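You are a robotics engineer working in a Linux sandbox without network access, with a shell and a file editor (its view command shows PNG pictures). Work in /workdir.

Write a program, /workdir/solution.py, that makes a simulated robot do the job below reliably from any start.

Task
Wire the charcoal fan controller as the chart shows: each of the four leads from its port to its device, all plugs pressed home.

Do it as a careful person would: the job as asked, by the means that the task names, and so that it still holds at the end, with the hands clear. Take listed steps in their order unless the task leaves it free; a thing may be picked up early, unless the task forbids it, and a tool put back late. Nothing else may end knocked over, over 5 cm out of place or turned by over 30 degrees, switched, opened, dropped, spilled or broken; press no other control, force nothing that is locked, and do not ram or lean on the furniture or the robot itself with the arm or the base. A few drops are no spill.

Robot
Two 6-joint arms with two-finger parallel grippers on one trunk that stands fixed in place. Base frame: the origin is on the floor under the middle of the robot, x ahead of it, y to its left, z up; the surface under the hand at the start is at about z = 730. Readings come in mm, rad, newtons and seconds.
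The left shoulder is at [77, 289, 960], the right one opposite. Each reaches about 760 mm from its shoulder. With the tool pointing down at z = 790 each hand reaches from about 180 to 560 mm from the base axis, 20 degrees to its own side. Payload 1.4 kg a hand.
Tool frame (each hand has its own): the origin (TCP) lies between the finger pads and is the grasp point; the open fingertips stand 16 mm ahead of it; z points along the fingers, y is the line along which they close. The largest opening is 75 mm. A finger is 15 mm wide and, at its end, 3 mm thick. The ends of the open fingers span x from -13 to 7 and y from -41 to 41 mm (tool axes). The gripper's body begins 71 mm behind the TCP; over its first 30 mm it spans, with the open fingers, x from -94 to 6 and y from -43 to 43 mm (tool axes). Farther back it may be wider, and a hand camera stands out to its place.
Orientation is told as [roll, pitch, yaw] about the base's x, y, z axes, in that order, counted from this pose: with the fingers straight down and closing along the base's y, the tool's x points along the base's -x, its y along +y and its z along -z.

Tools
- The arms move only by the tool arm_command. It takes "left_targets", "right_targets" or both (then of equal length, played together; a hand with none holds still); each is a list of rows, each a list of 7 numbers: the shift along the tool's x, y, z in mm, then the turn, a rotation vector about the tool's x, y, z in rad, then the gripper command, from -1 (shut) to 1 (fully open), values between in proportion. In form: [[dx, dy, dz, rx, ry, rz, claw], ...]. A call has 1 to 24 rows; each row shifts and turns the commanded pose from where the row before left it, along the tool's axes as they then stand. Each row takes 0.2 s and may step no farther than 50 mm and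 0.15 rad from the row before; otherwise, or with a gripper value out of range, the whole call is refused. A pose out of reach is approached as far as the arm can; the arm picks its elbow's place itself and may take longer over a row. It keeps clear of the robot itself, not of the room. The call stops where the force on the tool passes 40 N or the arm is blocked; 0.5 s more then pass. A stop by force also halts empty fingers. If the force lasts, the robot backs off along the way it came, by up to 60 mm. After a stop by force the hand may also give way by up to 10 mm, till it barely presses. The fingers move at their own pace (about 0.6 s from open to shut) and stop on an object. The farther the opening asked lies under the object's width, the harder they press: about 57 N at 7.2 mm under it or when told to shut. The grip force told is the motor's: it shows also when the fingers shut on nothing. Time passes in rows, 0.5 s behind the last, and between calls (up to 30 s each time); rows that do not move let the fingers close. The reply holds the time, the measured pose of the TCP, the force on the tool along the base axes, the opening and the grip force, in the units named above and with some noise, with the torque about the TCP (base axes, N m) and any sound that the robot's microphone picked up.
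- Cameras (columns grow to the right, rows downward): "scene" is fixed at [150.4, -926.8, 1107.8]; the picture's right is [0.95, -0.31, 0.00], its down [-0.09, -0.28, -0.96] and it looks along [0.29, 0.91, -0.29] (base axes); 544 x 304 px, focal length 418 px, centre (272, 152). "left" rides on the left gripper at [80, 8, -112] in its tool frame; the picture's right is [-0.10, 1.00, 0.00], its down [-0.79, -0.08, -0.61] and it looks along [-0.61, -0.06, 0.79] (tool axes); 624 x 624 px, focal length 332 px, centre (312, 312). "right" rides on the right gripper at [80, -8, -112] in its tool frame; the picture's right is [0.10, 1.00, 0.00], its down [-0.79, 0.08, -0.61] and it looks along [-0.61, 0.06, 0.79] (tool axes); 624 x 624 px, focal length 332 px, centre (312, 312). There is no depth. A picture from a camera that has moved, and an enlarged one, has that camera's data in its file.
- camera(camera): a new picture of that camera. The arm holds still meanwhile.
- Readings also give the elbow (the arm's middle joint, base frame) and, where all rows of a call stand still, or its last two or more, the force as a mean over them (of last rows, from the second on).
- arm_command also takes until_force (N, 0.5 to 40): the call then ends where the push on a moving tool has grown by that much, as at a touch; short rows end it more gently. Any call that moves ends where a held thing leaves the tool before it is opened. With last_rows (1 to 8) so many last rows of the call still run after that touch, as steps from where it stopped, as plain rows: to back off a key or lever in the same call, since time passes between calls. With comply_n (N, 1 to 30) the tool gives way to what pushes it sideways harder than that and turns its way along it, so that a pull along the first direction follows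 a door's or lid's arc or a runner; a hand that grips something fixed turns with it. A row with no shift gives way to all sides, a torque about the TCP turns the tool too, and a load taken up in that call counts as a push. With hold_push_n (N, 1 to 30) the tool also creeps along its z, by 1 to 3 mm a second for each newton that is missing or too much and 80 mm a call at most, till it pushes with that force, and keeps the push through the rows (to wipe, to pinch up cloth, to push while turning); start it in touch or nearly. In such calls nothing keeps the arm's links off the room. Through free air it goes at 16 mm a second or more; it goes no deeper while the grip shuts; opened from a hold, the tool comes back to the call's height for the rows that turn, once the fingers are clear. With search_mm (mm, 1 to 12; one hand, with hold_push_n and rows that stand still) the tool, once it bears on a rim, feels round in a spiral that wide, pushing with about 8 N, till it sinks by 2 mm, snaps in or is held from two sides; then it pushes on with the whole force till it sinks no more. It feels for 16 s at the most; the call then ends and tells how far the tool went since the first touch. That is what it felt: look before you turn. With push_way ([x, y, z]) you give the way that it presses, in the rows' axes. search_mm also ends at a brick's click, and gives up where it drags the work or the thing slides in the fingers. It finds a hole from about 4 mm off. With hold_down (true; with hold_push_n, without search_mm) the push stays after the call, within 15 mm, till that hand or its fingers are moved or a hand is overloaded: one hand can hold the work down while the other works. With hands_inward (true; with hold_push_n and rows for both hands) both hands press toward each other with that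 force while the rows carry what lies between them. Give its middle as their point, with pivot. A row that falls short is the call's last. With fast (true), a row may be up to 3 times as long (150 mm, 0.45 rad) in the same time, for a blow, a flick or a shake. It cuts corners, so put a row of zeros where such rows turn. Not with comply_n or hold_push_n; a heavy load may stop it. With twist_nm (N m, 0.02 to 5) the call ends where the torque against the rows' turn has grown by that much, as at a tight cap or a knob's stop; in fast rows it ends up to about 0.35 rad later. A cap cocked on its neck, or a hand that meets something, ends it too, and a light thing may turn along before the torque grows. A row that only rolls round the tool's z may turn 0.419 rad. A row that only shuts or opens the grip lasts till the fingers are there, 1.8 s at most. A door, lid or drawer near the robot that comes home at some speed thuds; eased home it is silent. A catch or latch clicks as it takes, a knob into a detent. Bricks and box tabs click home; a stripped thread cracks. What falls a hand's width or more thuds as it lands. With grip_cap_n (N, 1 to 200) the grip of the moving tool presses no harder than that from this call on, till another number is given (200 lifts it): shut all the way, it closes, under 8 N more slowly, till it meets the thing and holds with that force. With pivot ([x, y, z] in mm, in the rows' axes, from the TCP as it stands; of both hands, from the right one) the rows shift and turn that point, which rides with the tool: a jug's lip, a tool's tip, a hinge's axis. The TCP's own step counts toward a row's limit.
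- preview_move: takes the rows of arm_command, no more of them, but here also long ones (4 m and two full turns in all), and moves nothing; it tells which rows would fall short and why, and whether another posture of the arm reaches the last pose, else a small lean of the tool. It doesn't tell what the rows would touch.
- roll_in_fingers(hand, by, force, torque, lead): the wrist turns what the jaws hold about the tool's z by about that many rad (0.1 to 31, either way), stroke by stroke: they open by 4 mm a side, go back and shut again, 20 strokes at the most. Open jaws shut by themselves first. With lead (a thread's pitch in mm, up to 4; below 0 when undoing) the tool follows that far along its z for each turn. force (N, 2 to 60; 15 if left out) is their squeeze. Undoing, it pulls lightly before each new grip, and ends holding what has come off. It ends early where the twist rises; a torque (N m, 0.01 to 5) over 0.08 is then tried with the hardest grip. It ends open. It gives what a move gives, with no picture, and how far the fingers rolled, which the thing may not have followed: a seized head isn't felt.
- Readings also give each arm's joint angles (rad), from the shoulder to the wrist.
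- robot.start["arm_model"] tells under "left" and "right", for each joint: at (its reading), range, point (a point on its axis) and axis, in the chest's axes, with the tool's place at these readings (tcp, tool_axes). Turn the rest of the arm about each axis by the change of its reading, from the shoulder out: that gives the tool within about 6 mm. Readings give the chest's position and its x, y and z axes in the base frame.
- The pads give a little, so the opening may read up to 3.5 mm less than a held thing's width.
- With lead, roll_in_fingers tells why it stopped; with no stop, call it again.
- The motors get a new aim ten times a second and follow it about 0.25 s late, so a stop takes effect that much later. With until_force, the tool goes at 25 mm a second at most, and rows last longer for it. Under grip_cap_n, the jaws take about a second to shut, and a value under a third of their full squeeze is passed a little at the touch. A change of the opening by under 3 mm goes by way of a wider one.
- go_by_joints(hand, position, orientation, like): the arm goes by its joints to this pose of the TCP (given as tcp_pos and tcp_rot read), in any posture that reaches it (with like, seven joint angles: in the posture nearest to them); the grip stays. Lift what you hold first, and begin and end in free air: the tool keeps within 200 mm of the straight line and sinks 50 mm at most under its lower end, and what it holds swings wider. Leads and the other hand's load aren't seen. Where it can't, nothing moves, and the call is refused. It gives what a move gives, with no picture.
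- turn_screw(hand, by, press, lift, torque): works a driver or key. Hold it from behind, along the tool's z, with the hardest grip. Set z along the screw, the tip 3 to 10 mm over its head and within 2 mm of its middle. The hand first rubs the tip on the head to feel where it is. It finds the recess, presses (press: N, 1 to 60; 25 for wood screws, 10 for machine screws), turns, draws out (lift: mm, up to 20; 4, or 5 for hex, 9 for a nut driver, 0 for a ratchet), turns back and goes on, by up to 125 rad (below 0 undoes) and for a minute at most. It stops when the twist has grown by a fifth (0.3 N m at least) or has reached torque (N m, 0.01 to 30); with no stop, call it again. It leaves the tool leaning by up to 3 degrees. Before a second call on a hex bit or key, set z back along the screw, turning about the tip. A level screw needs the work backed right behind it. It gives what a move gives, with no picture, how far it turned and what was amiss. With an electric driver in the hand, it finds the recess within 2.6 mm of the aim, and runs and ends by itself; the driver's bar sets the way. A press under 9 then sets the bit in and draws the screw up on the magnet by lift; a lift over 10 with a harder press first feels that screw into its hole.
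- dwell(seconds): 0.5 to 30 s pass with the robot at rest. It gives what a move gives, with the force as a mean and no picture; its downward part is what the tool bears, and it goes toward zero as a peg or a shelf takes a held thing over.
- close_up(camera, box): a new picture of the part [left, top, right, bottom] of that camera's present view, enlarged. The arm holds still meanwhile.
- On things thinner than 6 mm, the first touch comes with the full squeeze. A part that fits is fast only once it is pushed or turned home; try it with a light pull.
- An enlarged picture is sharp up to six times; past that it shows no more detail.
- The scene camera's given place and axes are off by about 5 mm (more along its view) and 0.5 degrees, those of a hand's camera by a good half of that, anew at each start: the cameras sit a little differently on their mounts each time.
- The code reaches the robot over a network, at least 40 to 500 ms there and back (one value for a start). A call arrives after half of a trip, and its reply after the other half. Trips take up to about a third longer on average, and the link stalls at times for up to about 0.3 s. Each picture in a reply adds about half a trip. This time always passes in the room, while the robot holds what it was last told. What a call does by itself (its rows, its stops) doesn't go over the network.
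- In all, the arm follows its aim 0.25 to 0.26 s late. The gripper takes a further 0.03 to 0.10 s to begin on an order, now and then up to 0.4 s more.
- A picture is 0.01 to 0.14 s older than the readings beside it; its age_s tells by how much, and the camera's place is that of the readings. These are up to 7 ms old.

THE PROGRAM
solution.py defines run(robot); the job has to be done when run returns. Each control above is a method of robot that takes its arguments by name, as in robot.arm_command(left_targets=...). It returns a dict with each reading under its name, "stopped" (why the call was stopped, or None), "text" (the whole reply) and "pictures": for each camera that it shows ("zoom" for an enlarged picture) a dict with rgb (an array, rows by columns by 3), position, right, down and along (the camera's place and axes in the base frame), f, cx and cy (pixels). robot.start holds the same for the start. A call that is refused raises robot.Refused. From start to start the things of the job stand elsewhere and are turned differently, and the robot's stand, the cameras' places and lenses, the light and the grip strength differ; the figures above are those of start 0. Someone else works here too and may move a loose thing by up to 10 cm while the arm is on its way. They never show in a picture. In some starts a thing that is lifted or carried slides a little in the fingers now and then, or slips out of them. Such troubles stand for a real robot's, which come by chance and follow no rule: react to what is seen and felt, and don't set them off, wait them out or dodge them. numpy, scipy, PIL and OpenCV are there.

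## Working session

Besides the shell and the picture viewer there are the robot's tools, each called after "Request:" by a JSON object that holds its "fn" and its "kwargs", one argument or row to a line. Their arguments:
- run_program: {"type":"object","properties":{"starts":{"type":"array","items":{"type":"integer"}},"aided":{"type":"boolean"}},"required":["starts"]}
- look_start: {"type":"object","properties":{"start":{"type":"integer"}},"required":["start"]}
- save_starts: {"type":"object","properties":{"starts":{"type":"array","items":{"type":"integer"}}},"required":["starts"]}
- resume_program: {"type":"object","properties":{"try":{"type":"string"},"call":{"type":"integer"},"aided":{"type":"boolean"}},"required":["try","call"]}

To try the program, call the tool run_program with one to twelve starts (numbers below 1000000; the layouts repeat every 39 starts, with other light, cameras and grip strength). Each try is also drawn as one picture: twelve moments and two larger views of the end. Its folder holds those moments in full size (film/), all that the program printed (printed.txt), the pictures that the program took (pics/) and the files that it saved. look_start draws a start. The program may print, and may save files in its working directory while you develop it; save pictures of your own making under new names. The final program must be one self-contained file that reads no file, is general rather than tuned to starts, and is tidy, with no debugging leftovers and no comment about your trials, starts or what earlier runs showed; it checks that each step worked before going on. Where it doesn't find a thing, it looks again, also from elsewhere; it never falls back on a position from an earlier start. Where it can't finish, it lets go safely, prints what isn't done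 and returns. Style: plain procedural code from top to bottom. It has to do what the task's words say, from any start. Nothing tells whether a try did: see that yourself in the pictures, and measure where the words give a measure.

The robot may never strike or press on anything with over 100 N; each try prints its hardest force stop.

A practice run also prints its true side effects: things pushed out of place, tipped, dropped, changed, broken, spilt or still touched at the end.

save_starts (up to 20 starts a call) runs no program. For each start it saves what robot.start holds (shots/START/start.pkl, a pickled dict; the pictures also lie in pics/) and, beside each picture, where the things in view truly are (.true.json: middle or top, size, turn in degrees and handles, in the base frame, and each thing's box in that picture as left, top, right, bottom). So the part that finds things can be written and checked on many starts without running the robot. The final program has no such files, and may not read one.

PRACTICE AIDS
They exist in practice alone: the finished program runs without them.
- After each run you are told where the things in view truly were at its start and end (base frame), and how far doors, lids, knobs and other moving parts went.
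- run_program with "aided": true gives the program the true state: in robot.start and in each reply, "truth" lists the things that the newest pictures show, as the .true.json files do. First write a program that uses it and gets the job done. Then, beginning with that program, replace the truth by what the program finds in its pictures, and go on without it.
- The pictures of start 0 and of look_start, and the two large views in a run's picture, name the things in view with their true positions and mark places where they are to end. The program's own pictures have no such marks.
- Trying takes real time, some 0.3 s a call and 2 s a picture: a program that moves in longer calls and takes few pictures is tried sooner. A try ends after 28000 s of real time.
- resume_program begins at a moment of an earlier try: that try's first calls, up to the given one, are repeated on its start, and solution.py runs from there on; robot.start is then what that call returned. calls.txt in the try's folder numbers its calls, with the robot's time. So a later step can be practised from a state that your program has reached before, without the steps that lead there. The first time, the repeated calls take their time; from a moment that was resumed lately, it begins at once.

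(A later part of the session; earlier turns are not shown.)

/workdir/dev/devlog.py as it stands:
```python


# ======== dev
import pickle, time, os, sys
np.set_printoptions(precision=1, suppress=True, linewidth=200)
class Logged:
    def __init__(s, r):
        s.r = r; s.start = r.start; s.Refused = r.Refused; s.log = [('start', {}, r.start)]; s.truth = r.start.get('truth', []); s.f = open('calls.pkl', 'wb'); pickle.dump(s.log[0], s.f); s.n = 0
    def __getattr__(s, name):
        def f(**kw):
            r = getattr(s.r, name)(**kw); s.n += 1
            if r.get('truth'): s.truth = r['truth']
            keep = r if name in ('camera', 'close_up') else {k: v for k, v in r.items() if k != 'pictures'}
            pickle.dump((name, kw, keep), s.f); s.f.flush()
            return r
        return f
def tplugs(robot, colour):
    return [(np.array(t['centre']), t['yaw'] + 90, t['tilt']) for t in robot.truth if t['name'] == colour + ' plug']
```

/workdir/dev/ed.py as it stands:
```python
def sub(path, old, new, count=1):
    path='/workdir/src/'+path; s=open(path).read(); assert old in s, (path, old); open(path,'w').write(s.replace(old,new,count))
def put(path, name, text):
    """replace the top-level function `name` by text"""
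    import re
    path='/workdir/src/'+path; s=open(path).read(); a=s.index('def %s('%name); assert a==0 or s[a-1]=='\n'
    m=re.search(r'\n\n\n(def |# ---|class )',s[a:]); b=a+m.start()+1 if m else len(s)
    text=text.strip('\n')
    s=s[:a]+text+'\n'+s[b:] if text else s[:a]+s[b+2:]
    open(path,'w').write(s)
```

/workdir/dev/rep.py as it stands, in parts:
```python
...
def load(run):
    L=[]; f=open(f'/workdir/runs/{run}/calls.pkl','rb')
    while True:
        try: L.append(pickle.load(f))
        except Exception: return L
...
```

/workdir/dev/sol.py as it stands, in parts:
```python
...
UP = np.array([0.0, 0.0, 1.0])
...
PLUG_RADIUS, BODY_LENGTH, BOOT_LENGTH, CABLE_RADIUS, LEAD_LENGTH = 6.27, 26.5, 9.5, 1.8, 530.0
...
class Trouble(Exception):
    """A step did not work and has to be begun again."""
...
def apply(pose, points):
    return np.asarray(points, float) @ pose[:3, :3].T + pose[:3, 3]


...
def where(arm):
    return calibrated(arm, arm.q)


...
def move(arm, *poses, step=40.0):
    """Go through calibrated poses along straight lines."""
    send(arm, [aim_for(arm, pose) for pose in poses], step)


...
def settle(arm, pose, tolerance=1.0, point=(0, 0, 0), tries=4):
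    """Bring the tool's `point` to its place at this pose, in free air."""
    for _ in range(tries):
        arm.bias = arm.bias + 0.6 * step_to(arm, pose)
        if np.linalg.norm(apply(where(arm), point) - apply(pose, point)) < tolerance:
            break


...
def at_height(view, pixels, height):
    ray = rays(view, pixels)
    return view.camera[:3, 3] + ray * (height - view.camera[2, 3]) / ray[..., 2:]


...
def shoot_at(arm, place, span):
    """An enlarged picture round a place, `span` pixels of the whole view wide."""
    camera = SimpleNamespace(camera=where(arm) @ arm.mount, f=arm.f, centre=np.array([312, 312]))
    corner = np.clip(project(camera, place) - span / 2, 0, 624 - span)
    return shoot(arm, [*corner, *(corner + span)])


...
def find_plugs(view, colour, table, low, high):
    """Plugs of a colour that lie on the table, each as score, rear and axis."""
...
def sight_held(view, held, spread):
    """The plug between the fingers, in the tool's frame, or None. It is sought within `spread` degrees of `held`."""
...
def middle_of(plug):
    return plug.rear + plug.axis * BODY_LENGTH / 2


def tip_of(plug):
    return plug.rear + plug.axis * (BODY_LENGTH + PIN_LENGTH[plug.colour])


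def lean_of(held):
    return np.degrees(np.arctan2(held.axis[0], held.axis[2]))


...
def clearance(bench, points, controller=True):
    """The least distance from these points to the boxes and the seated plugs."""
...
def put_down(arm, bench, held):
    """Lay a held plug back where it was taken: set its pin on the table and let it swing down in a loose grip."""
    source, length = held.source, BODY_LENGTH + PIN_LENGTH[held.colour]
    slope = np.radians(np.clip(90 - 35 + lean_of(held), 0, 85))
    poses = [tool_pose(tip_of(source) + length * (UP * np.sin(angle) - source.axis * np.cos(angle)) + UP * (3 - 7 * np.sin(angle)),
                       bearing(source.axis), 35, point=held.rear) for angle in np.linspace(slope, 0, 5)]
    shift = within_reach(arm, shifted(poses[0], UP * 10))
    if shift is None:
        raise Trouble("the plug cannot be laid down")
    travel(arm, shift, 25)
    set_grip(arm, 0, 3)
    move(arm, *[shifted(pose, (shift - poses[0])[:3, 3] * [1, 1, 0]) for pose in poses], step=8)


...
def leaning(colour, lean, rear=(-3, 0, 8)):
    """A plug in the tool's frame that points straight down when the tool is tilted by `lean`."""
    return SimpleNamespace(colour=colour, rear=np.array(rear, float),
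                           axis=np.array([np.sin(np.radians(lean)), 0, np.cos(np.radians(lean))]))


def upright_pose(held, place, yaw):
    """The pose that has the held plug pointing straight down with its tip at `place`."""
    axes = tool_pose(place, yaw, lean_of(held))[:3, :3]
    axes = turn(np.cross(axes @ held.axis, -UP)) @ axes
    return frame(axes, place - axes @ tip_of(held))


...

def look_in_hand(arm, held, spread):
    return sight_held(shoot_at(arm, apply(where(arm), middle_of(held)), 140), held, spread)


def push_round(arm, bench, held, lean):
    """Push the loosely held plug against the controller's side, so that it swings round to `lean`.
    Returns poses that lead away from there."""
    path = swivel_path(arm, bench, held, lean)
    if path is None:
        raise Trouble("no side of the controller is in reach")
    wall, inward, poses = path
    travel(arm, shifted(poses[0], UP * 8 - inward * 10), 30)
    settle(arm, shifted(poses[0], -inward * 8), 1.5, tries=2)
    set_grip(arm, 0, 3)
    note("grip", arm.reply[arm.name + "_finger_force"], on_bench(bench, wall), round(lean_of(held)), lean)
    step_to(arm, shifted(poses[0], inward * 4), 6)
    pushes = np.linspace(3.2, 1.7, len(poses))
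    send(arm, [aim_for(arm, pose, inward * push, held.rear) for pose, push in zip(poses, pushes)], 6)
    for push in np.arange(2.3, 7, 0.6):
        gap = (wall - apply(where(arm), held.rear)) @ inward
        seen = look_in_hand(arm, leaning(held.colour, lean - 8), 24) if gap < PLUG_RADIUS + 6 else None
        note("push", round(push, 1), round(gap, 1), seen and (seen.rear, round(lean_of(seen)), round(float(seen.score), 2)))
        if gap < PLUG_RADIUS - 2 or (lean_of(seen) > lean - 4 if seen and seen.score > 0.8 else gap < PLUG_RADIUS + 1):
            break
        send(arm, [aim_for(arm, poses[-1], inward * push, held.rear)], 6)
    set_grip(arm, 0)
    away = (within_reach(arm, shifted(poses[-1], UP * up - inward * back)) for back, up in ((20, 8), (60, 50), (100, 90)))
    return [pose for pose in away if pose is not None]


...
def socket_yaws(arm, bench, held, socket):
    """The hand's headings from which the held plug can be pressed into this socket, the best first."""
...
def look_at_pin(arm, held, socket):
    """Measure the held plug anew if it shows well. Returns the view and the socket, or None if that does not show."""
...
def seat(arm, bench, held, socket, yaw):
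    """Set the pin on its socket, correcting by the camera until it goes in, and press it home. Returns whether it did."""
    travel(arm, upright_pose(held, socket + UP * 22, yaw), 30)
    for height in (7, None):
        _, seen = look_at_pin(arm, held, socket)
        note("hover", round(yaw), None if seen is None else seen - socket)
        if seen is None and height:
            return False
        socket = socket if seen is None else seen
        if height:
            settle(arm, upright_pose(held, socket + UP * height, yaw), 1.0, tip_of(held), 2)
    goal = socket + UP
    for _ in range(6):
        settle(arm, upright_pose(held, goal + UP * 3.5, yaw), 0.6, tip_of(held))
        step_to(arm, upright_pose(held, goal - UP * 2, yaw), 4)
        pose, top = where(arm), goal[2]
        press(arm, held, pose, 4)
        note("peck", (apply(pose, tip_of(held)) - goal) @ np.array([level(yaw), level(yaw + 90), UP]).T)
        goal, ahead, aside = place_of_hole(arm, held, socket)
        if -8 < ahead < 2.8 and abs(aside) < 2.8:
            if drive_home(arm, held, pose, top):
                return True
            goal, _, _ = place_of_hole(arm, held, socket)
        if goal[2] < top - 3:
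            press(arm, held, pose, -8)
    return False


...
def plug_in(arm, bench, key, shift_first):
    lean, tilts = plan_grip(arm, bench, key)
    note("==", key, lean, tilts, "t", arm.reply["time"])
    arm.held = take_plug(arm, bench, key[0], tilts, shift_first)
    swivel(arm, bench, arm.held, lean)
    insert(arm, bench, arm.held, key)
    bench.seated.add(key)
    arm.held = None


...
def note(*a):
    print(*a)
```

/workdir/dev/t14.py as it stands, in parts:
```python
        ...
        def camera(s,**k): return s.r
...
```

```bash
cd /workdir/dev && python - <<'E'
from ed import *
sub('g_pick.py','UP * (3 - 7 * np.sin(angle))','UP * (2 - 10 * np.sin(angle))')
sub('h_plug.py','''    for height in (7, None):
        _, seen = look_at_pin(arm, held, socket)
        note("hover", round(yaw), None if seen is None else seen - socket)
        if seen is None and height:
            return False
        socket = socket if seen is None else seen
        if height:
            settle(arm, upright_pose(held, socket + UP * height, yaw), 1.0, tip_of(held), 2)
    goal = socket + UP
''','''    _, first = look_at_pin(arm, held, socket)
    settle(arm, upright_pose(held, (socket if first is None else first) + UP * 7, yaw), 1.0, tip_of(held), 2)
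    _, second = look_at_pin(arm, held, socket)
    note("hover", round(yaw), *[None if seen is None else seen - socket for seen in (first, second)])
    if first is None and second is None:
        return False
    socket = first if second is None else second
    goal = socket + UP
''')
put('h_plug.py','swivel','''
def measure_held(arm, held, poses, lean):
    """Look at the held plug from these poses in turn until it is clear how it stands. Returns whether it is."""
    sightings = []
    for pose in poses:
        move(arm, pose, step=20)
        view = shoot_at(arm, apply(where(arm), middle_of(leaning(held.colour, lean))), 140)
        seen = sight_held(view, leaning(held.colour, lean), 24) or sight_held(view, leaning(held.colour, -50), 54)
        note("held", seen and (seen.rear, round(lean_of(seen)), round(float(seen.score), 2)))
        if seen and (seen.score > 0.8 or any(np.linalg.norm(tip_of(seen) - tip_of(other)) < 5 for other in sightings)):
            held.rear, held.axis = seen.rear, seen.axis
            return True
        sightings += [seen] if seen else []
    return False


def swivel(arm, bench, held, lean, socket):
    """Swing the held plug round between the fingers until it is seen to stand so that it can reach the socket."""
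    for extra in (0, 3, 6):
        if measure_held(arm, held, push_round(arm, bench, held, lean + extra), lean + extra):
            if lean_of(held) > 8 and socket_yaws(arm, bench, held, socket):
                return
            if lean_of(held) > lean + 6:
                break
    raise Trouble("the plug did not swing round as it should")
''')
sub('i_job.py','swivel(arm, bench, arm.held, lean)','swivel(arm, bench, arm.held, lean, bench.sockets[key])')
put('h_plug.py','look_in_hand','')
sub('h_plug.py','''        seen = look_in_hand(arm, leaning(held.colour, lean - 8), 24) if gap < PLUG_RADIUS + 6 else None
''','''        seen = gap < PLUG_RADIUS + 6 and sight_held(shoot_at(arm, apply(where(arm), middle_of(swung)), 140), swung, 24)
''')
sub('h_plug.py','''    for push in np.arange(2.3, 7, 0.6):''','''    swung = leaning(held.colour, lean - 8)
    for push in np.arange(2.3, 7, 0.6):''')
E
cat >> y1.py <<'E'
class Cap(BaseException): pass
_tr = take_reply
def take_reply(arm, reply):
    _tr(arm, reply)
    if reply['time'] > 1050: raise Cap()
_run2 = run
def print(*a, **k):
    import builtins
    if 'file' in k: return builtins.print(*a, **k)
    note('PRINT', *a)
    if str(a[0]).startswith('No'): builtins.print(*a)
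def run(robot):
    try: _run2(robot)
    except Cap: note('CAP'); import builtins; builtins.print('CAP', sorted(set(_R[1].sockets) - _R[1].seated))
E
cd .. && ./build.sh y1 && python -m pyflakes solution.py 2>/dev/null | head; cd dev && cat > t18.py <<'E'
# offline check of free_plugs' first stage + smoke test
from rep import *
import sol,time
sol.note=lambda *a:None
for run in ('021_start25','021_start35'):
    arms,bench,cal,V=pickle.load(open(f'/workdir/runs/{run}/views.pkl','rb'))
    for v in [v for v in V if v.kind=='camera'][:40:3]:
        v.rgb=v.rgb.astype(np.float32); tgt=at_height(v,[312,160],730); s=''
        for c in (('black','blue') if v.arm.name=='left' else ('red','yellow')):
            T=[np.array(t['centre']) for t in v.truth if t['name']==c+' plug' and t['tilt']>60]
            G=[g for g in find_plugs(v,c,bench.table,tgt[:2]-330,tgt[:2]+330) if g.score>.45 and clearance(bench,np.linspace(middle_of(g),v.camera[:3,3],100))>0]
            s+=' %s(%d) '%(c,len(T))+' '.join('%.2f%s'%(g.score,'+' if any(np.linalg.norm(middle_of(g)-t)<16 for t in T) else 'x') for g in G)
        print(v.i,s)
    del V
E
python t18.py
```

```text
34  red(2) 0.79+ 0.75+ yellow(2) 0.71+ 0.68+ 0.52x 0.47x
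181  black(2)  blue(2) 0.90+ 0.89+ 0.50x 0.50x
187  black(2) 0.78x 0.47+ blue(2) 0.86x 0.85x 0.47x 0.47x
251  black(1) 0.65+ 0.52x blue(2) 0.93+ 0.88+ 0.57x 0.52+ 0.47x
353  red(1) 0.77+ yellow(1) 0.77+ 0.51x
519  red(0)  yellow(1) 0.70+
551  red(0)  yellow(1) 0.69x
591  red(0)  yellow(1) 0.74+
631  red(0)  yellow(1) 0.70+
671  red(0)  yellow(1) 0.74+
712  black(1) 0.67+ 0.48x blue(1) 0.98+ 0.59+
781  black(1) 0.65+ 0.49x blue(0) 
811  black(1) 0.55+ blue(0) 0.45x
841  black(1)  blue(0) 0.71x 0.49x
30  red(2) 0.81+ 0.79+ yellow(2) 0.81+ 0.79+ 0.47+ 0.46+
160  red(2) 0.78+ 0.75+ yellow(1) 0.83+ 0.49+
265  red(2) 0.81+ 0.72+ 0.50x yellow(1) 0.83+ 0.52+
346  black(2) 0.82+ 0.76+ 0.51+ 0.50x blue(2) 1.00+ 0.94+ 0.58+ 0.56x
502  red(2) 0.77+ 0.73+ 0.49x yellow(1) 0.82+
554  red(2) 0.77+ 0.69+ yellow(1) 0.84+ 0.47+
646  red(2) 0.89+ 0.67+ 0.48x yellow(1) 0.82+ 0.51+
700  red(2) 0.75+ 0.59+ 0.49x yellow(1) 0.83+ 0.48+
736  red(2)  yellow(1) 
769  red(2) 0.68+ 0.56+ 0.52x yellow(1) 0.87+ 0.53+
793  red(2) 0.58+ yellow(1) 0.86+ 0.49+
813  red(2) 0.72+ 0.60+ 0.49+ yellow(1) 0.77+ 0.49+
829  red(2) 0.73+ 0.64+ 0.47+ yellow(1) 0.78+ 0.48+
913  black(1)  blue(1) 0.94+ 0.57+
```

Request:
{"fn": "run_program", "kwargs": {
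  "starts": [0,1,25,35,6,13,17,18,8,23,36,38],
  "aided": true
}}

```text
start 0: the program ran to its end; ended at 611 s after 491 calls; force stops 0; side effects: none; picture: runs/023_start0/film.png
truly, at the start (base frame, mm): red lead middle [381.0, -383.0, 732.0]; red plug middle [531.0, -392.0, 736.0], turned -103.0 degrees; red plug middle [520.0, -439.0, 736.0], turned -103.0 degrees; black lead middle [347.0, 397.0, 732.0]; black plug middle [498.0, 410.0, 736.0], turned -117.0 degrees; black plug middle [476.0, 367.0, 736.0], turned -117.0 degrees; yellow lead middle [408.0, -264.0, 732.0]; yellow plug middle [532.0, -176.0, 736.0], turned -82.0 degrees; yellow plug middle [538.0, -224.0, 736.0], turned -82.0 degrees; blue lead middle [380.0, 288.0, 732.0]; blue plug middle [524.0, 323.0, 736.0], turned -86.0 degrees; blue plug middle [527.0, 275.0, 736.0], turned -86.0 degrees; wiring chart middle [702.0, -148.0, 863.0], turned -92.0 degrees
truly, at the end (base frame, mm): red lead middle [298.0, -82.0, 793.0]; red plug middle [430.0, -100.0, 771.0], turned -104.0 degrees; red plug middle [285.0, 30.0, 778.0], turned -29.0 degrees; black lead middle [292.0, 94.0, 797.0]; black plug middle [285.0, -10.0, 779.0], turned 179.0 degrees; black plug middle [430.0, 140.0, 783.0], turned -106.0 degrees; yellow lead middle [313.0, -163.0, 783.0]; yellow plug middle [285.0, -50.0, 778.0], turned -30.0 degrees; yellow plug middle [430.0, -190.0, 771.0], turned -104.0 degrees; blue lead middle [299.0, 25.0, 788.0]; blue plug middle [285.0, -90.0, 779.0], turned -151.0 degrees; blue plug middle [430.0, 25.0, 779.0], turned -106.0 degrees; table caddy middle [392.0, 705.0, 761.0], turned -90.0 degrees

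start 1: the program ran to its end; ended at 728 s after 584 calls; force stops 0; side effects: none; picture: runs/023_start1/film.png
truly, at the start (base frame, mm): red lead middle [294.0, -392.0, 734.0]; red plug middle [441.0, -422.0, 736.0], turned 80.0 degrees; red plug middle [420.0, -464.0, 736.0], turned 63.0 degrees; black lead middle [474.0, 201.0, 732.0]; yellow lead middle [380.0, -314.0, 732.0]; yellow plug middle [526.0, -274.0, 736.0], turned -83.0 degrees; yellow plug middle [529.0, -322.0, 736.0], turned -84.0 degrees; blue lead middle [402.0, 155.0, 733.0]; blue plug middle [532.0, 224.0, 736.0], turned -70.0 degrees; blue plug middle [548.0, 178.0, 736.0], turned -72.0 degrees; caddy knob middle [282.0, 615.0, 758.0], turned -90.0 degrees; table caddy middle [392.0, 655.0, 761.0], turned -90.0 degrees
truly, at the end (base frame, mm): red lead middle [294.0, -91.0, 796.0]; red plug middle [430.0, -150.0, 771.0], turned 105.0 degrees; red plug middle [285.0, -20.0, 780.0], turned -133.0 degrees; black lead middle [297.0, 27.0, 796.0]; black plug middle [285.0, -60.0, 779.0], turned -135.0 degrees; black plug middle [430.0, 90.0, 783.0], turned -76.0 degrees; yellow lead middle [310.0, -207.0, 781.0]; yellow plug middle [430.0, -240.0, 771.0], turned -104.0 degrees; yellow plug middle [285.0, -100.0, 777.0], turned 88.0 degrees; blue lead middle [306.0, -19.0, 783.0]; blue plug middle [285.0, -140.0, 779.0], turned -151.0 degrees; blue plug middle [430.0, -25.0, 779.0], turned -106.0 degrees; caddy knob middle [282.0, 615.0, 758.0], turned -90.0 degrees; table caddy middle [392.0, 655.0, 761.0], turned -90.0 degrees

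start 25: the program ran to its end; ended at 1054 s after 886 calls; force stops 0; side effects: none; picture: runs/023_start25/film.png
truly, at the start (base frame, mm): red lead middle [419.0, -250.0, 733.0]; red plug middle [568.0, -250.0, 736.0], turned -101.0 degrees; red plug middle [563.0, -298.0, 736.0], turned -97.0 degrees; black lead middle [427.0, 505.0, 732.0]; black plug middle [575.0, 519.0, 736.0], turned -94.0 degrees; black plug middle [571.0, 471.0, 736.0], turned -94.0 degrees; yellow lead middle [492.0, -210.0, 734.0]; yellow plug middle [611.0, -121.0, 736.0], turned -70.0 degrees; yellow plug middle [636.0, -163.0, 736.0], turned -61.0 degrees; blue lead middle [474.0, 373.0, 732.0]; wiring chart middle [761.0, 90.0, 863.0], turned -89.0 degrees
truly, at the end (base frame, mm): red lead middle [409.0, -25.0, 774.0]; red plug middle [480.0, 0.0, 771.0], turned -72.0 degrees; red plug middle [335.0, 130.0, 778.0], turned -44.0 degrees; black lead middle [353.0, 209.0, 792.0]; black plug middle [335.0, 90.0, 779.0], turned -165.0 degrees; black plug middle [480.0, 240.0, 783.0], turned -106.0 degrees; yellow lead middle [451.0, -162.0, 767.0]; yellow plug middle [480.0, -90.0, 772.0], turned -73.0 degrees; yellow plug middle [422.0, -233.0, 736.0], turned -93.0 degrees; blue lead middle [349.0, 122.0, 793.0]; blue plug middle [335.0, 10.0, 779.0], turned -121.0 degrees; blue plug middle [480.0, 125.0, 779.0], turned -105.0 degrees
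CAP [('yellow', 'port')]

start 35: the program ran to its end; ended at 633 s after 512 calls; force stops 0; side effects: none; picture: runs/023_start35/film.png
truly, at the start (base frame, mm): red lead middle [434.0, -351.0, 733.0]; red plug middle [575.0, -298.0, 736.0], turned -78.0 degrees; red plug middle [585.0, -346.0, 736.0], turned -78.0 degrees; black lead middle [599.0, 396.0, 733.0]; black plug middle [709.0, 476.0, 736.0], turned -65.0 degrees; black plug middle [730.0, 432.0, 736.0], turned -65.0 degrees; yellow lead middle [507.0, -299.0, 732.0]; yellow plug middle [644.0, -239.0, 736.0], turned -76.0 degrees; yellow plug middle [656.0, -286.0, 736.0], turned -76.0 degrees; blue lead middle [449.0, 395.0, 732.0]; blue plug middle [595.0, 372.0, 736.0], turned -108.0 degrees; blue plug middle [580.0, 327.0, 736.0], turned -108.0 degrees; caddy knob middle [432.0, 765.0, 758.0], turned -90.0 degrees
truly, at the end (base frame, mm): red lead middle [442.0, 60.0, 789.0]; red plug middle [435.0, 130.0, 777.0], turned -105.0 degrees; red plug middle [580.0, 0.0, 771.0], turned -75.0 degrees; black lead middle [434.0, 157.0, 786.0]; black plug middle [435.0, 90.0, 779.0], turned -76.0 degrees; black plug middle [580.0, 240.0, 783.0], turned -106.0 degrees; yellow lead middle [443.0, -67.0, 780.0]; yellow plug middle [580.0, -90.0, 771.0], turned -106.0 degrees; yellow plug middle [435.0, 50.0, 777.0], turned -105.0 degrees; blue lead middle [439.0, 115.0, 798.0]; blue plug middle [580.0, 125.0, 779.0], turned -76.0 degrees

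start 6: the program ran to its end; ended at 701 s after 557 calls; force stops 0; side effects: none; picture: runs/023_start6/film.png
truly, at the start (base frame, mm): red lead middle [488.0, -363.0, 733.0]; red plug middle [635.0, -345.0, 736.0], turned -93.0 degrees; red plug middle [633.0, -393.0, 736.0], turned -93.0 degrees; black lead middle [528.0, 290.0, 732.0]; black plug middle [666.0, 236.0, 736.0], turned -121.0 degrees; black plug middle [641.0, 195.0, 736.0], turned -121.0 degrees; yellow lead middle [343.0, -382.0, 732.0]; yellow plug middle [488.0, -345.0, 736.0], turned -85.0 degrees; yellow plug middle [492.0, -392.0, 736.0], turned -85.0 degrees; blue lead middle [335.0, 241.0, 732.0]; blue plug middle [481.0, 264.0, 736.0], turned -90.0 degrees; blue plug middle [481.0, 216.0, 736.0], turned -90.0 degrees; caddy knob middle [282.0, 665.0, 758.0], turned -90.0 degrees; table caddy middle [392.0, 705.0, 761.0], turned -90.0 degrees; wiring chart middle [691.0, -73.0, 863.0], turned -91.0 degrees
truly, at the end (base frame, mm): red lead middle [328.0, -92.0, 788.0]; red plug middle [430.0, -100.0, 771.0], turned -104.0 degrees; black lead middle [309.0, 111.0, 779.0]; black plug middle [285.0, -10.0, 780.0], turned -151.0 degrees; black plug middle [429.0, 140.0, 784.0], turned -106.0 degrees; yellow lead middle [304.0, -157.0, 780.0]; yellow plug middle [430.0, -190.0, 771.0], turned -105.0 degrees; yellow plug middle [285.0, -50.0, 777.0], turned 1.0 degrees; blue lead middle [306.0, 23.0, 784.0]; blue plug middle [285.0, -90.0, 779.0], turned -166.0 degrees; blue plug middle [430.0, 25.0, 779.0], turned -106.0 degrees; caddy knob middle [282.0, 665.0, 758.0], turned -90.0 degrees; table caddy middle [392.0, 705.0, 761.0], turned -90.0 degrees

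start 13: the program ran to its end; ended at 1033 s after 756 calls; force stops 0; side effects: none; picture: runs/023_start13/film.png
truly, at the start (base frame, mm): red lead middle [387.0, -441.0, 732.0]; red plug middle [527.0, -387.0, 736.0], turned -78.0 degrees; red plug middle [537.0, -434.0, 736.0], turned -78.0 degrees; black lead middle [621.0, 196.0, 751.0]; black plug middle [759.0, 226.0, 736.0], turned -85.0 degrees; yellow lead middle [538.0, -248.0, 732.0]; yellow plug middle [656.0, -151.0, 736.0], turned -79.0 degrees; yellow plug middle [665.0, -198.0, 736.0], turned -79.0 degrees; blue lead middle [491.0, 299.0, 732.0]; blue plug middle [637.0, 280.0, 736.0], turned -107.0 degrees; blue plug middle [623.0, 234.0, 736.0], turned -107.0 degrees; caddy knob middle [382.0, 665.0, 758.0], turned -90.0 degrees; table caddy middle [492.0, 705.0, 761.0], turned -90.0 degrees
truly, at the end (base frame, mm): red lead middle [393.0, -78.0, 790.0]; red plug middle [530.0, -100.0, 771.0], turned -104.0 degrees; black lead middle [368.0, 49.0, 766.0]; black plug middle [335.0, 87.0, 741.0], turned -109.0 degrees; black plug middle [385.0, -10.0, 779.0], turned -58.0 degrees; yellow lead middle [410.0, -147.0, 796.0]; yellow plug middle [385.0, -50.0, 777.0], turned -105.0 degrees; yellow plug middle [530.0, -190.0, 771.0], turned -73.0 degrees; blue lead middle [416.0, 29.0, 781.0]; blue plug middle [385.0, -90.0, 779.0], turned -77.0 degrees; blue plug middle [530.0, 25.0, 780.0], turned -77.0 degrees

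start 17: the program ran to its end; ended at 1052 s after 811 calls; force stops 0; side effects: none; picture: runs/023_start17/film.png
truly, at the start (base frame, mm): red lead middle [598.0, -439.0, 732.0]; red plug middle [718.0, -349.0, 736.0], turned -62.0 degrees; red plug middle [741.0, -391.0, 736.0], turned -62.0 degrees; black lead middle [438.0, 235.0, 732.0]; black plug middle [553.0, 328.0, 736.0], turned -60.0 degrees; black plug middle [577.0, 286.0, 736.0], turned -60.0 degrees; yellow lead middle [494.0, -314.0, 732.0]; yellow plug middle [619.0, -230.0, 736.0], turned -65.0 degrees; yellow plug middle [639.0, -273.0, 736.0], turned -65.0 degrees; blue lead middle [508.0, 292.0, 736.0]; blue plug middle [652.0, 278.0, 736.0], turned -104.0 degrees; blue plug middle [640.0, 231.0, 736.0], turned -104.0 degrees; caddy knob middle [382.0, 665.0, 758.0], turned -90.0 degrees; table caddy middle [492.0, 705.0, 761.0], turned -90.0 degrees
truly, at the end (base frame, mm): red lead middle [599.0, -173.0, 750.0]; red plug middle [592.0, -267.0, 739.0], turned 172.0 degrees; red plug middle [690.0, -337.0, 736.0], turned -155.0 degrees; black lead middle [464.0, 318.0, 758.0]; black plug middle [440.0, 441.0, 736.0], turned -77.0 degrees; yellow lead middle [458.0, -229.0, 755.0]; yellow plug middle [530.0, -190.0, 771.0], turned -74.0 degrees; yellow plug middle [627.0, -260.0, 737.0], turned -101.0 degrees; blue lead middle [460.0, 58.0, 809.0]; blue plug middle [385.0, -90.0, 779.0], turned -76.0 degrees; blue plug middle [530.0, 25.0, 780.0], turned -47.0 degrees; wiring chart middle [797.0, 27.0, 863.0], turned -92.0 degrees; table caddy middle [492.0, 705.0, 761.0], turned -90.0 degrees
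CAP [('black', 'port'), ('red', 'device'), ('red', 'port'), ('yellow', 'port')]

start 18: the program ran to its end; ended at 915 s after 649 calls; force stops 0; side effects: none; picture: runs/023_start18/film.png
truly, at the start (base frame, mm): red lead middle [419.0, -323.0, 733.0]; red plug middle [567.0, -318.0, 736.0], turned -94.0 degrees; red plug middle [565.0, -366.0, 736.0], turned -98.0 degrees; black lead middle [532.0, 347.0, 732.0]; black plug middle [659.0, 422.0, 736.0], turned -69.0 degrees; black plug middle [677.0, 376.0, 736.0], turned -69.0 degrees; yellow lead middle [469.0, -249.0, 734.0]; yellow plug middle [617.0, -244.0, 736.0], turned -79.0 degrees; blue lead middle [457.0, 238.0, 732.0]; blue plug middle [576.0, 327.0, 736.0], turned -63.0 degrees; blue plug middle [598.0, 284.0, 736.0], turned -63.0 degrees; caddy knob middle [432.0, 715.0, 758.0], turned -90.0 degrees
truly, at the end (base frame, mm): red lead middle [461.0, -30.0, 789.0]; red plug middle [580.0, -50.0, 771.0], turned 166.0 degrees; red plug middle [435.0, 80.0, 777.0], turned -74.0 degrees; black lead middle [447.0, 113.0, 785.0]; black plug middle [436.0, 40.0, 779.0], turned -17.0 degrees; black plug middle [580.0, 190.0, 783.0], turned -105.0 degrees; yellow lead middle [446.0, -80.0, 786.0]; yellow plug middle [435.0, 0.0, 777.0], turned -44.0 degrees; yellow plug middle [580.0, -140.0, 772.0], turned -95.0 degrees; blue lead middle [435.0, 68.0, 785.0]; blue plug middle [435.0, -40.0, 779.0], turned -76.0 degrees; blue plug middle [580.0, 75.0, 779.0], turned -106.0 degrees

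start 8: the program ran to its end; ended at 874 s after 586 calls; force stops 0; side effects: none; picture: runs/023_start8/film.png
truly, at the start (base frame, mm): red lead middle [455.0, -345.0, 732.0]; red plug middle [591.0, -281.0, 736.0], turned -74.0 degrees; red plug middle [604.0, -327.0, 736.0], turned -74.0 degrees; black lead middle [418.0, 502.0, 732.0]; black plug middle [567.0, 534.0, 736.0], turned -106.0 degrees; black plug middle [553.0, 488.0, 736.0], turned -106.0 degrees; yellow lead middle [517.0, -170.0, 732.0]; yellow plug middle [630.0, -71.0, 736.0], turned -60.0 degrees; yellow plug middle [654.0, -112.0, 736.0], turned -60.0 degrees; blue lead middle [535.0, 319.0, 732.0]; blue plug middle [666.0, 388.0, 736.0], turned -72.0 degrees; blue plug middle [681.0, 342.0, 736.0], turned -72.0 degrees; caddy knob middle [382.0, 765.0, 758.0], turned -90.0 degrees; table caddy middle [492.0, 805.0, 761.0], turned -90.0 degrees
truly, at the end (base frame, mm): red lead middle [388.0, 42.0, 795.0]; red plug middle [530.0, 0.0, 771.0], turned -106.0 degrees; red plug middle [385.0, 130.0, 777.0], turned -104.0 degrees; black lead middle [388.0, 148.0, 793.0]; black plug middle [385.0, 90.0, 779.0], turned -76.0 degrees; black plug middle [530.0, 240.0, 783.0], turned -106.0 degrees; yellow lead middle [399.0, -9.0, 793.0]; yellow plug middle [385.0, 50.0, 777.0], turned -74.0 degrees; yellow plug middle [530.0, -90.0, 771.0], turned -105.0 degrees; blue lead middle [391.0, 108.0, 799.0]; blue plug middle [530.0, 125.0, 779.0], turned -106.0 degrees; caddy knob middle [382.0, 765.0, 758.0], turned -90.0 degrees

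start 23: the program ran to its end; ended at 737 s after 587 calls; force stops 0; side effects: none; picture: runs/023_start23/film.png
truly, at the start (base frame, mm): red lead middle [406.0, -292.0, 732.0]; red plug middle [554.0, -269.0, 736.0], turned -91.0 degrees; red plug middle [554.0, -318.0, 736.0], turned -91.0 degrees; black lead middle [481.0, 482.0, 732.0]; black plug middle [627.0, 457.0, 736.0], turned -109.0 degrees; yellow lead middle [347.0, -121.0, 732.0]; yellow plug middle [491.0, -165.0, 736.0], turned -116.0 degrees; yellow plug middle [470.0, -208.0, 736.0], turned -116.0 degrees; blue lead middle [346.0, 353.0, 732.0]; blue plug middle [494.0, 354.0, 736.0], turned -99.0 degrees; blue plug middle [487.0, 306.0, 736.0], turned -99.0 degrees; caddy knob middle [332.0, 765.0, 758.0], turned -90.0 degrees; table caddy middle [442.0, 805.0, 761.0], turned -90.0 degrees
truly, at the end (base frame, mm): red lead middle [348.0, 11.0, 788.0]; red plug middle [480.0, 0.0, 771.0], turned -75.0 degrees; red plug middle [335.0, 130.0, 777.0], turned -44.0 degrees; black lead middle [352.0, 195.0, 781.0]; black plug middle [335.0, 90.0, 779.0], turned -165.0 degrees; black plug middle [481.0, 240.0, 784.0], turned -76.0 degrees; yellow lead middle [350.0, -65.0, 781.0]; yellow plug middle [480.0, -90.0, 771.0], turned -74.0 degrees; yellow plug middle [335.0, 50.0, 777.0], turned -45.0 degrees; blue lead middle [365.0, 127.0, 786.0]; blue plug middle [480.0, 125.0, 779.0], turned -105.0 degrees; blue plug middle [335.0, 11.0, 780.0], turned 43.0 degrees

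start 36: the program ran to its end; ended at 1052 s after 778 calls; force stops 0; side effects: none; picture: runs/023_start36/film.png
truly, at the start (base frame, mm): red lead middle [494.0, -443.0, 709.0]; red plug middle [595.0, -343.0, 736.0], turned -51.0 degrees; red plug middle [626.0, -381.0, 736.0], turned -52.0 degrees; black lead middle [405.0, 490.0, 736.0]; black plug middle [546.0, 448.0, 736.0], turned -118.0 degrees; black plug middle [523.0, 405.0, 736.0], turned -118.0 degrees; yellow lead middle [506.0, -205.0, 733.0]; yellow plug middle [624.0, -120.0, 736.0], turned -102.0 degrees; yellow plug middle [614.0, -167.0, 736.0], turned -102.0 degrees; blue lead middle [533.0, 342.0, 732.0]; blue plug middle [671.0, 288.0, 736.0], turned -121.0 degrees; blue plug middle [646.0, 247.0, 736.0], turned -121.0 degrees; caddy knob middle [382.0, 715.0, 758.0], turned -90.0 degrees; table caddy middle [492.0, 755.0, 761.0], turned -90.0 degrees
truly, at the end (base frame, mm): red lead middle [391.0, -16.0, 787.0]; red plug middle [530.0, -50.0, 771.0], turned -134.0 degrees; black lead middle [436.0, 288.0, 755.0]; black plug middle [551.0, 453.0, 736.0], turned -56.0 degrees; black plug middle [530.0, 190.0, 783.0], turned -106.0 degrees; yellow lead middle [462.0, -55.0, 775.0]; yellow plug middle [530.0, -140.0, 772.0], turned -96.0 degrees; blue lead middle [449.0, 193.0, 762.0]; blue plug middle [590.0, 315.0, 736.0], turned -74.0 degrees; blue plug middle [530.0, 75.0, 779.0], turned -106.0 degrees; wiring chart middle [813.0, 38.0, 863.0], turned -89.0 degrees
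CAP [('black', 'port'), ('blue', 'port')]

start 38: the program ran to its end; ended at 1052 s after 618 calls; force stops 0; side effects: none; picture: runs/023_start38/film.png
truly, at the start (base frame, mm): red lead middle [482.0, -234.0, 732.0]; black lead middle [336.0, 392.0, 732.0]; black plug middle [478.0, 432.0, 736.0], turned -84.0 degrees; black plug middle [483.0, 384.0, 736.0], turned -84.0 degrees; yellow lead middle [452.0, -148.0, 732.0]; yellow plug middle [601.0, -110.0, 736.0], turned -107.0 degrees; blue lead middle [421.0, 349.0, 732.0]; blue plug middle [564.0, 394.0, 736.0], turned -109.0 degrees; blue plug middle [549.0, 349.0, 736.0], turned -109.0 degrees; caddy knob middle [282.0, 765.0, 758.0], turned -90.0 degrees; table caddy middle [392.0, 805.0, 761.0], turned -90.0 degrees
truly, at the end (base frame, mm): red lead middle [298.0, 14.0, 787.0]; red plug middle [430.0, 0.0, 771.0], turned -75.0 degrees; red plug middle [285.0, 130.0, 777.0], turned -29.0 degrees; black lead middle [356.0, 239.0, 762.0]; black plug middle [430.0, 240.0, 783.0], turned -106.0 degrees; black plug middle [484.0, 364.0, 736.0], turned 128.0 degrees; yellow lead middle [307.0, -43.0, 772.0]; yellow plug middle [285.0, 50.0, 777.0], turned -119.0 degrees; yellow plug middle [430.0, -90.0, 771.0], turned -75.0 degrees; blue lead middle [294.0, 127.0, 790.0]; blue plug middle [285.0, 10.0, 779.0], turned -151.0 degrees; blue plug middle [430.0, 125.0, 779.0], turned -76.0 degrees
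CAP [('black', 'port')]
```

```bash
cd /workdir; ls; wc -l src/*; cat build.sh; cat dev/y1.py; ls runs | tail -20
```

```text
__pycache__
build.sh
dev
pics
runs
shots
solution.py
src
start0
view
   49 src/a_head.py
  243 src/b_kin.py
   87 src/c_pic.py
  172 src/d_ring.py
  209 src/e_plug.py
   39 src/f_bench.py
  227 src/g_pick.py
  193 src/h_plug.py
   72 src/i_job.py
 1291 total
#!/bin/bash
# build.sh [tail]  -> solution.py ; without a tail the note() lines are dropped
cd /workdir; cat src/*.py > dev/sol.py; echo -e "\n\ndef note(*a):\n    print(*a)" >> dev/sol.py
if [ -n "$1" ]; then cat src/*.py dev/devlog.py dev/$1.py > solution.py; else cat src/*.py | grep -v '^ *note(' > solution.py; fi
python -m py_compile solution.py
_run = run; _R = [None]; _F = open('notes.txt', 'w')
def note(*a):
    print(_R[0].n, *a, file=_F); _F.flush()
_mb = make_bench
def make_bench(s):
    b = _mb(s); _R.append(b); return b
def run(robot):
    robot = _R[0] = Logged(robot); t0 = time.time(); _run(robot); note('real', round(time.time() - t0))
class Cap(BaseException): pass
_tr = take_reply
def take_reply(arm, reply):
    _tr(arm, reply)
    if reply['time'] > 1050: raise Cap()
_run2 = run
def print(*a, **k):
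    import builtins
    if 'file' in k: return builtins.print(*a, **k)
    note('PRINT', *a)
    if str(a[0]).startswith('No'): builtins.print(*a)
def run(robot):
    try: _run2(robot)
    except Cap: note('CAP'); import builtins; builtins.print('CAP', sorted(set(_R[1].sockets) - _R[1].seated))
018_start0
019_start0
020_start0
021_start0
021_start1
021_start25
021_start35
022_start0
023_start0
023_start1
023_start13
023_start17
023_start18
023_start23
023_start25
023_start35
023_start36
023_start38
023_start6
023_start8
```

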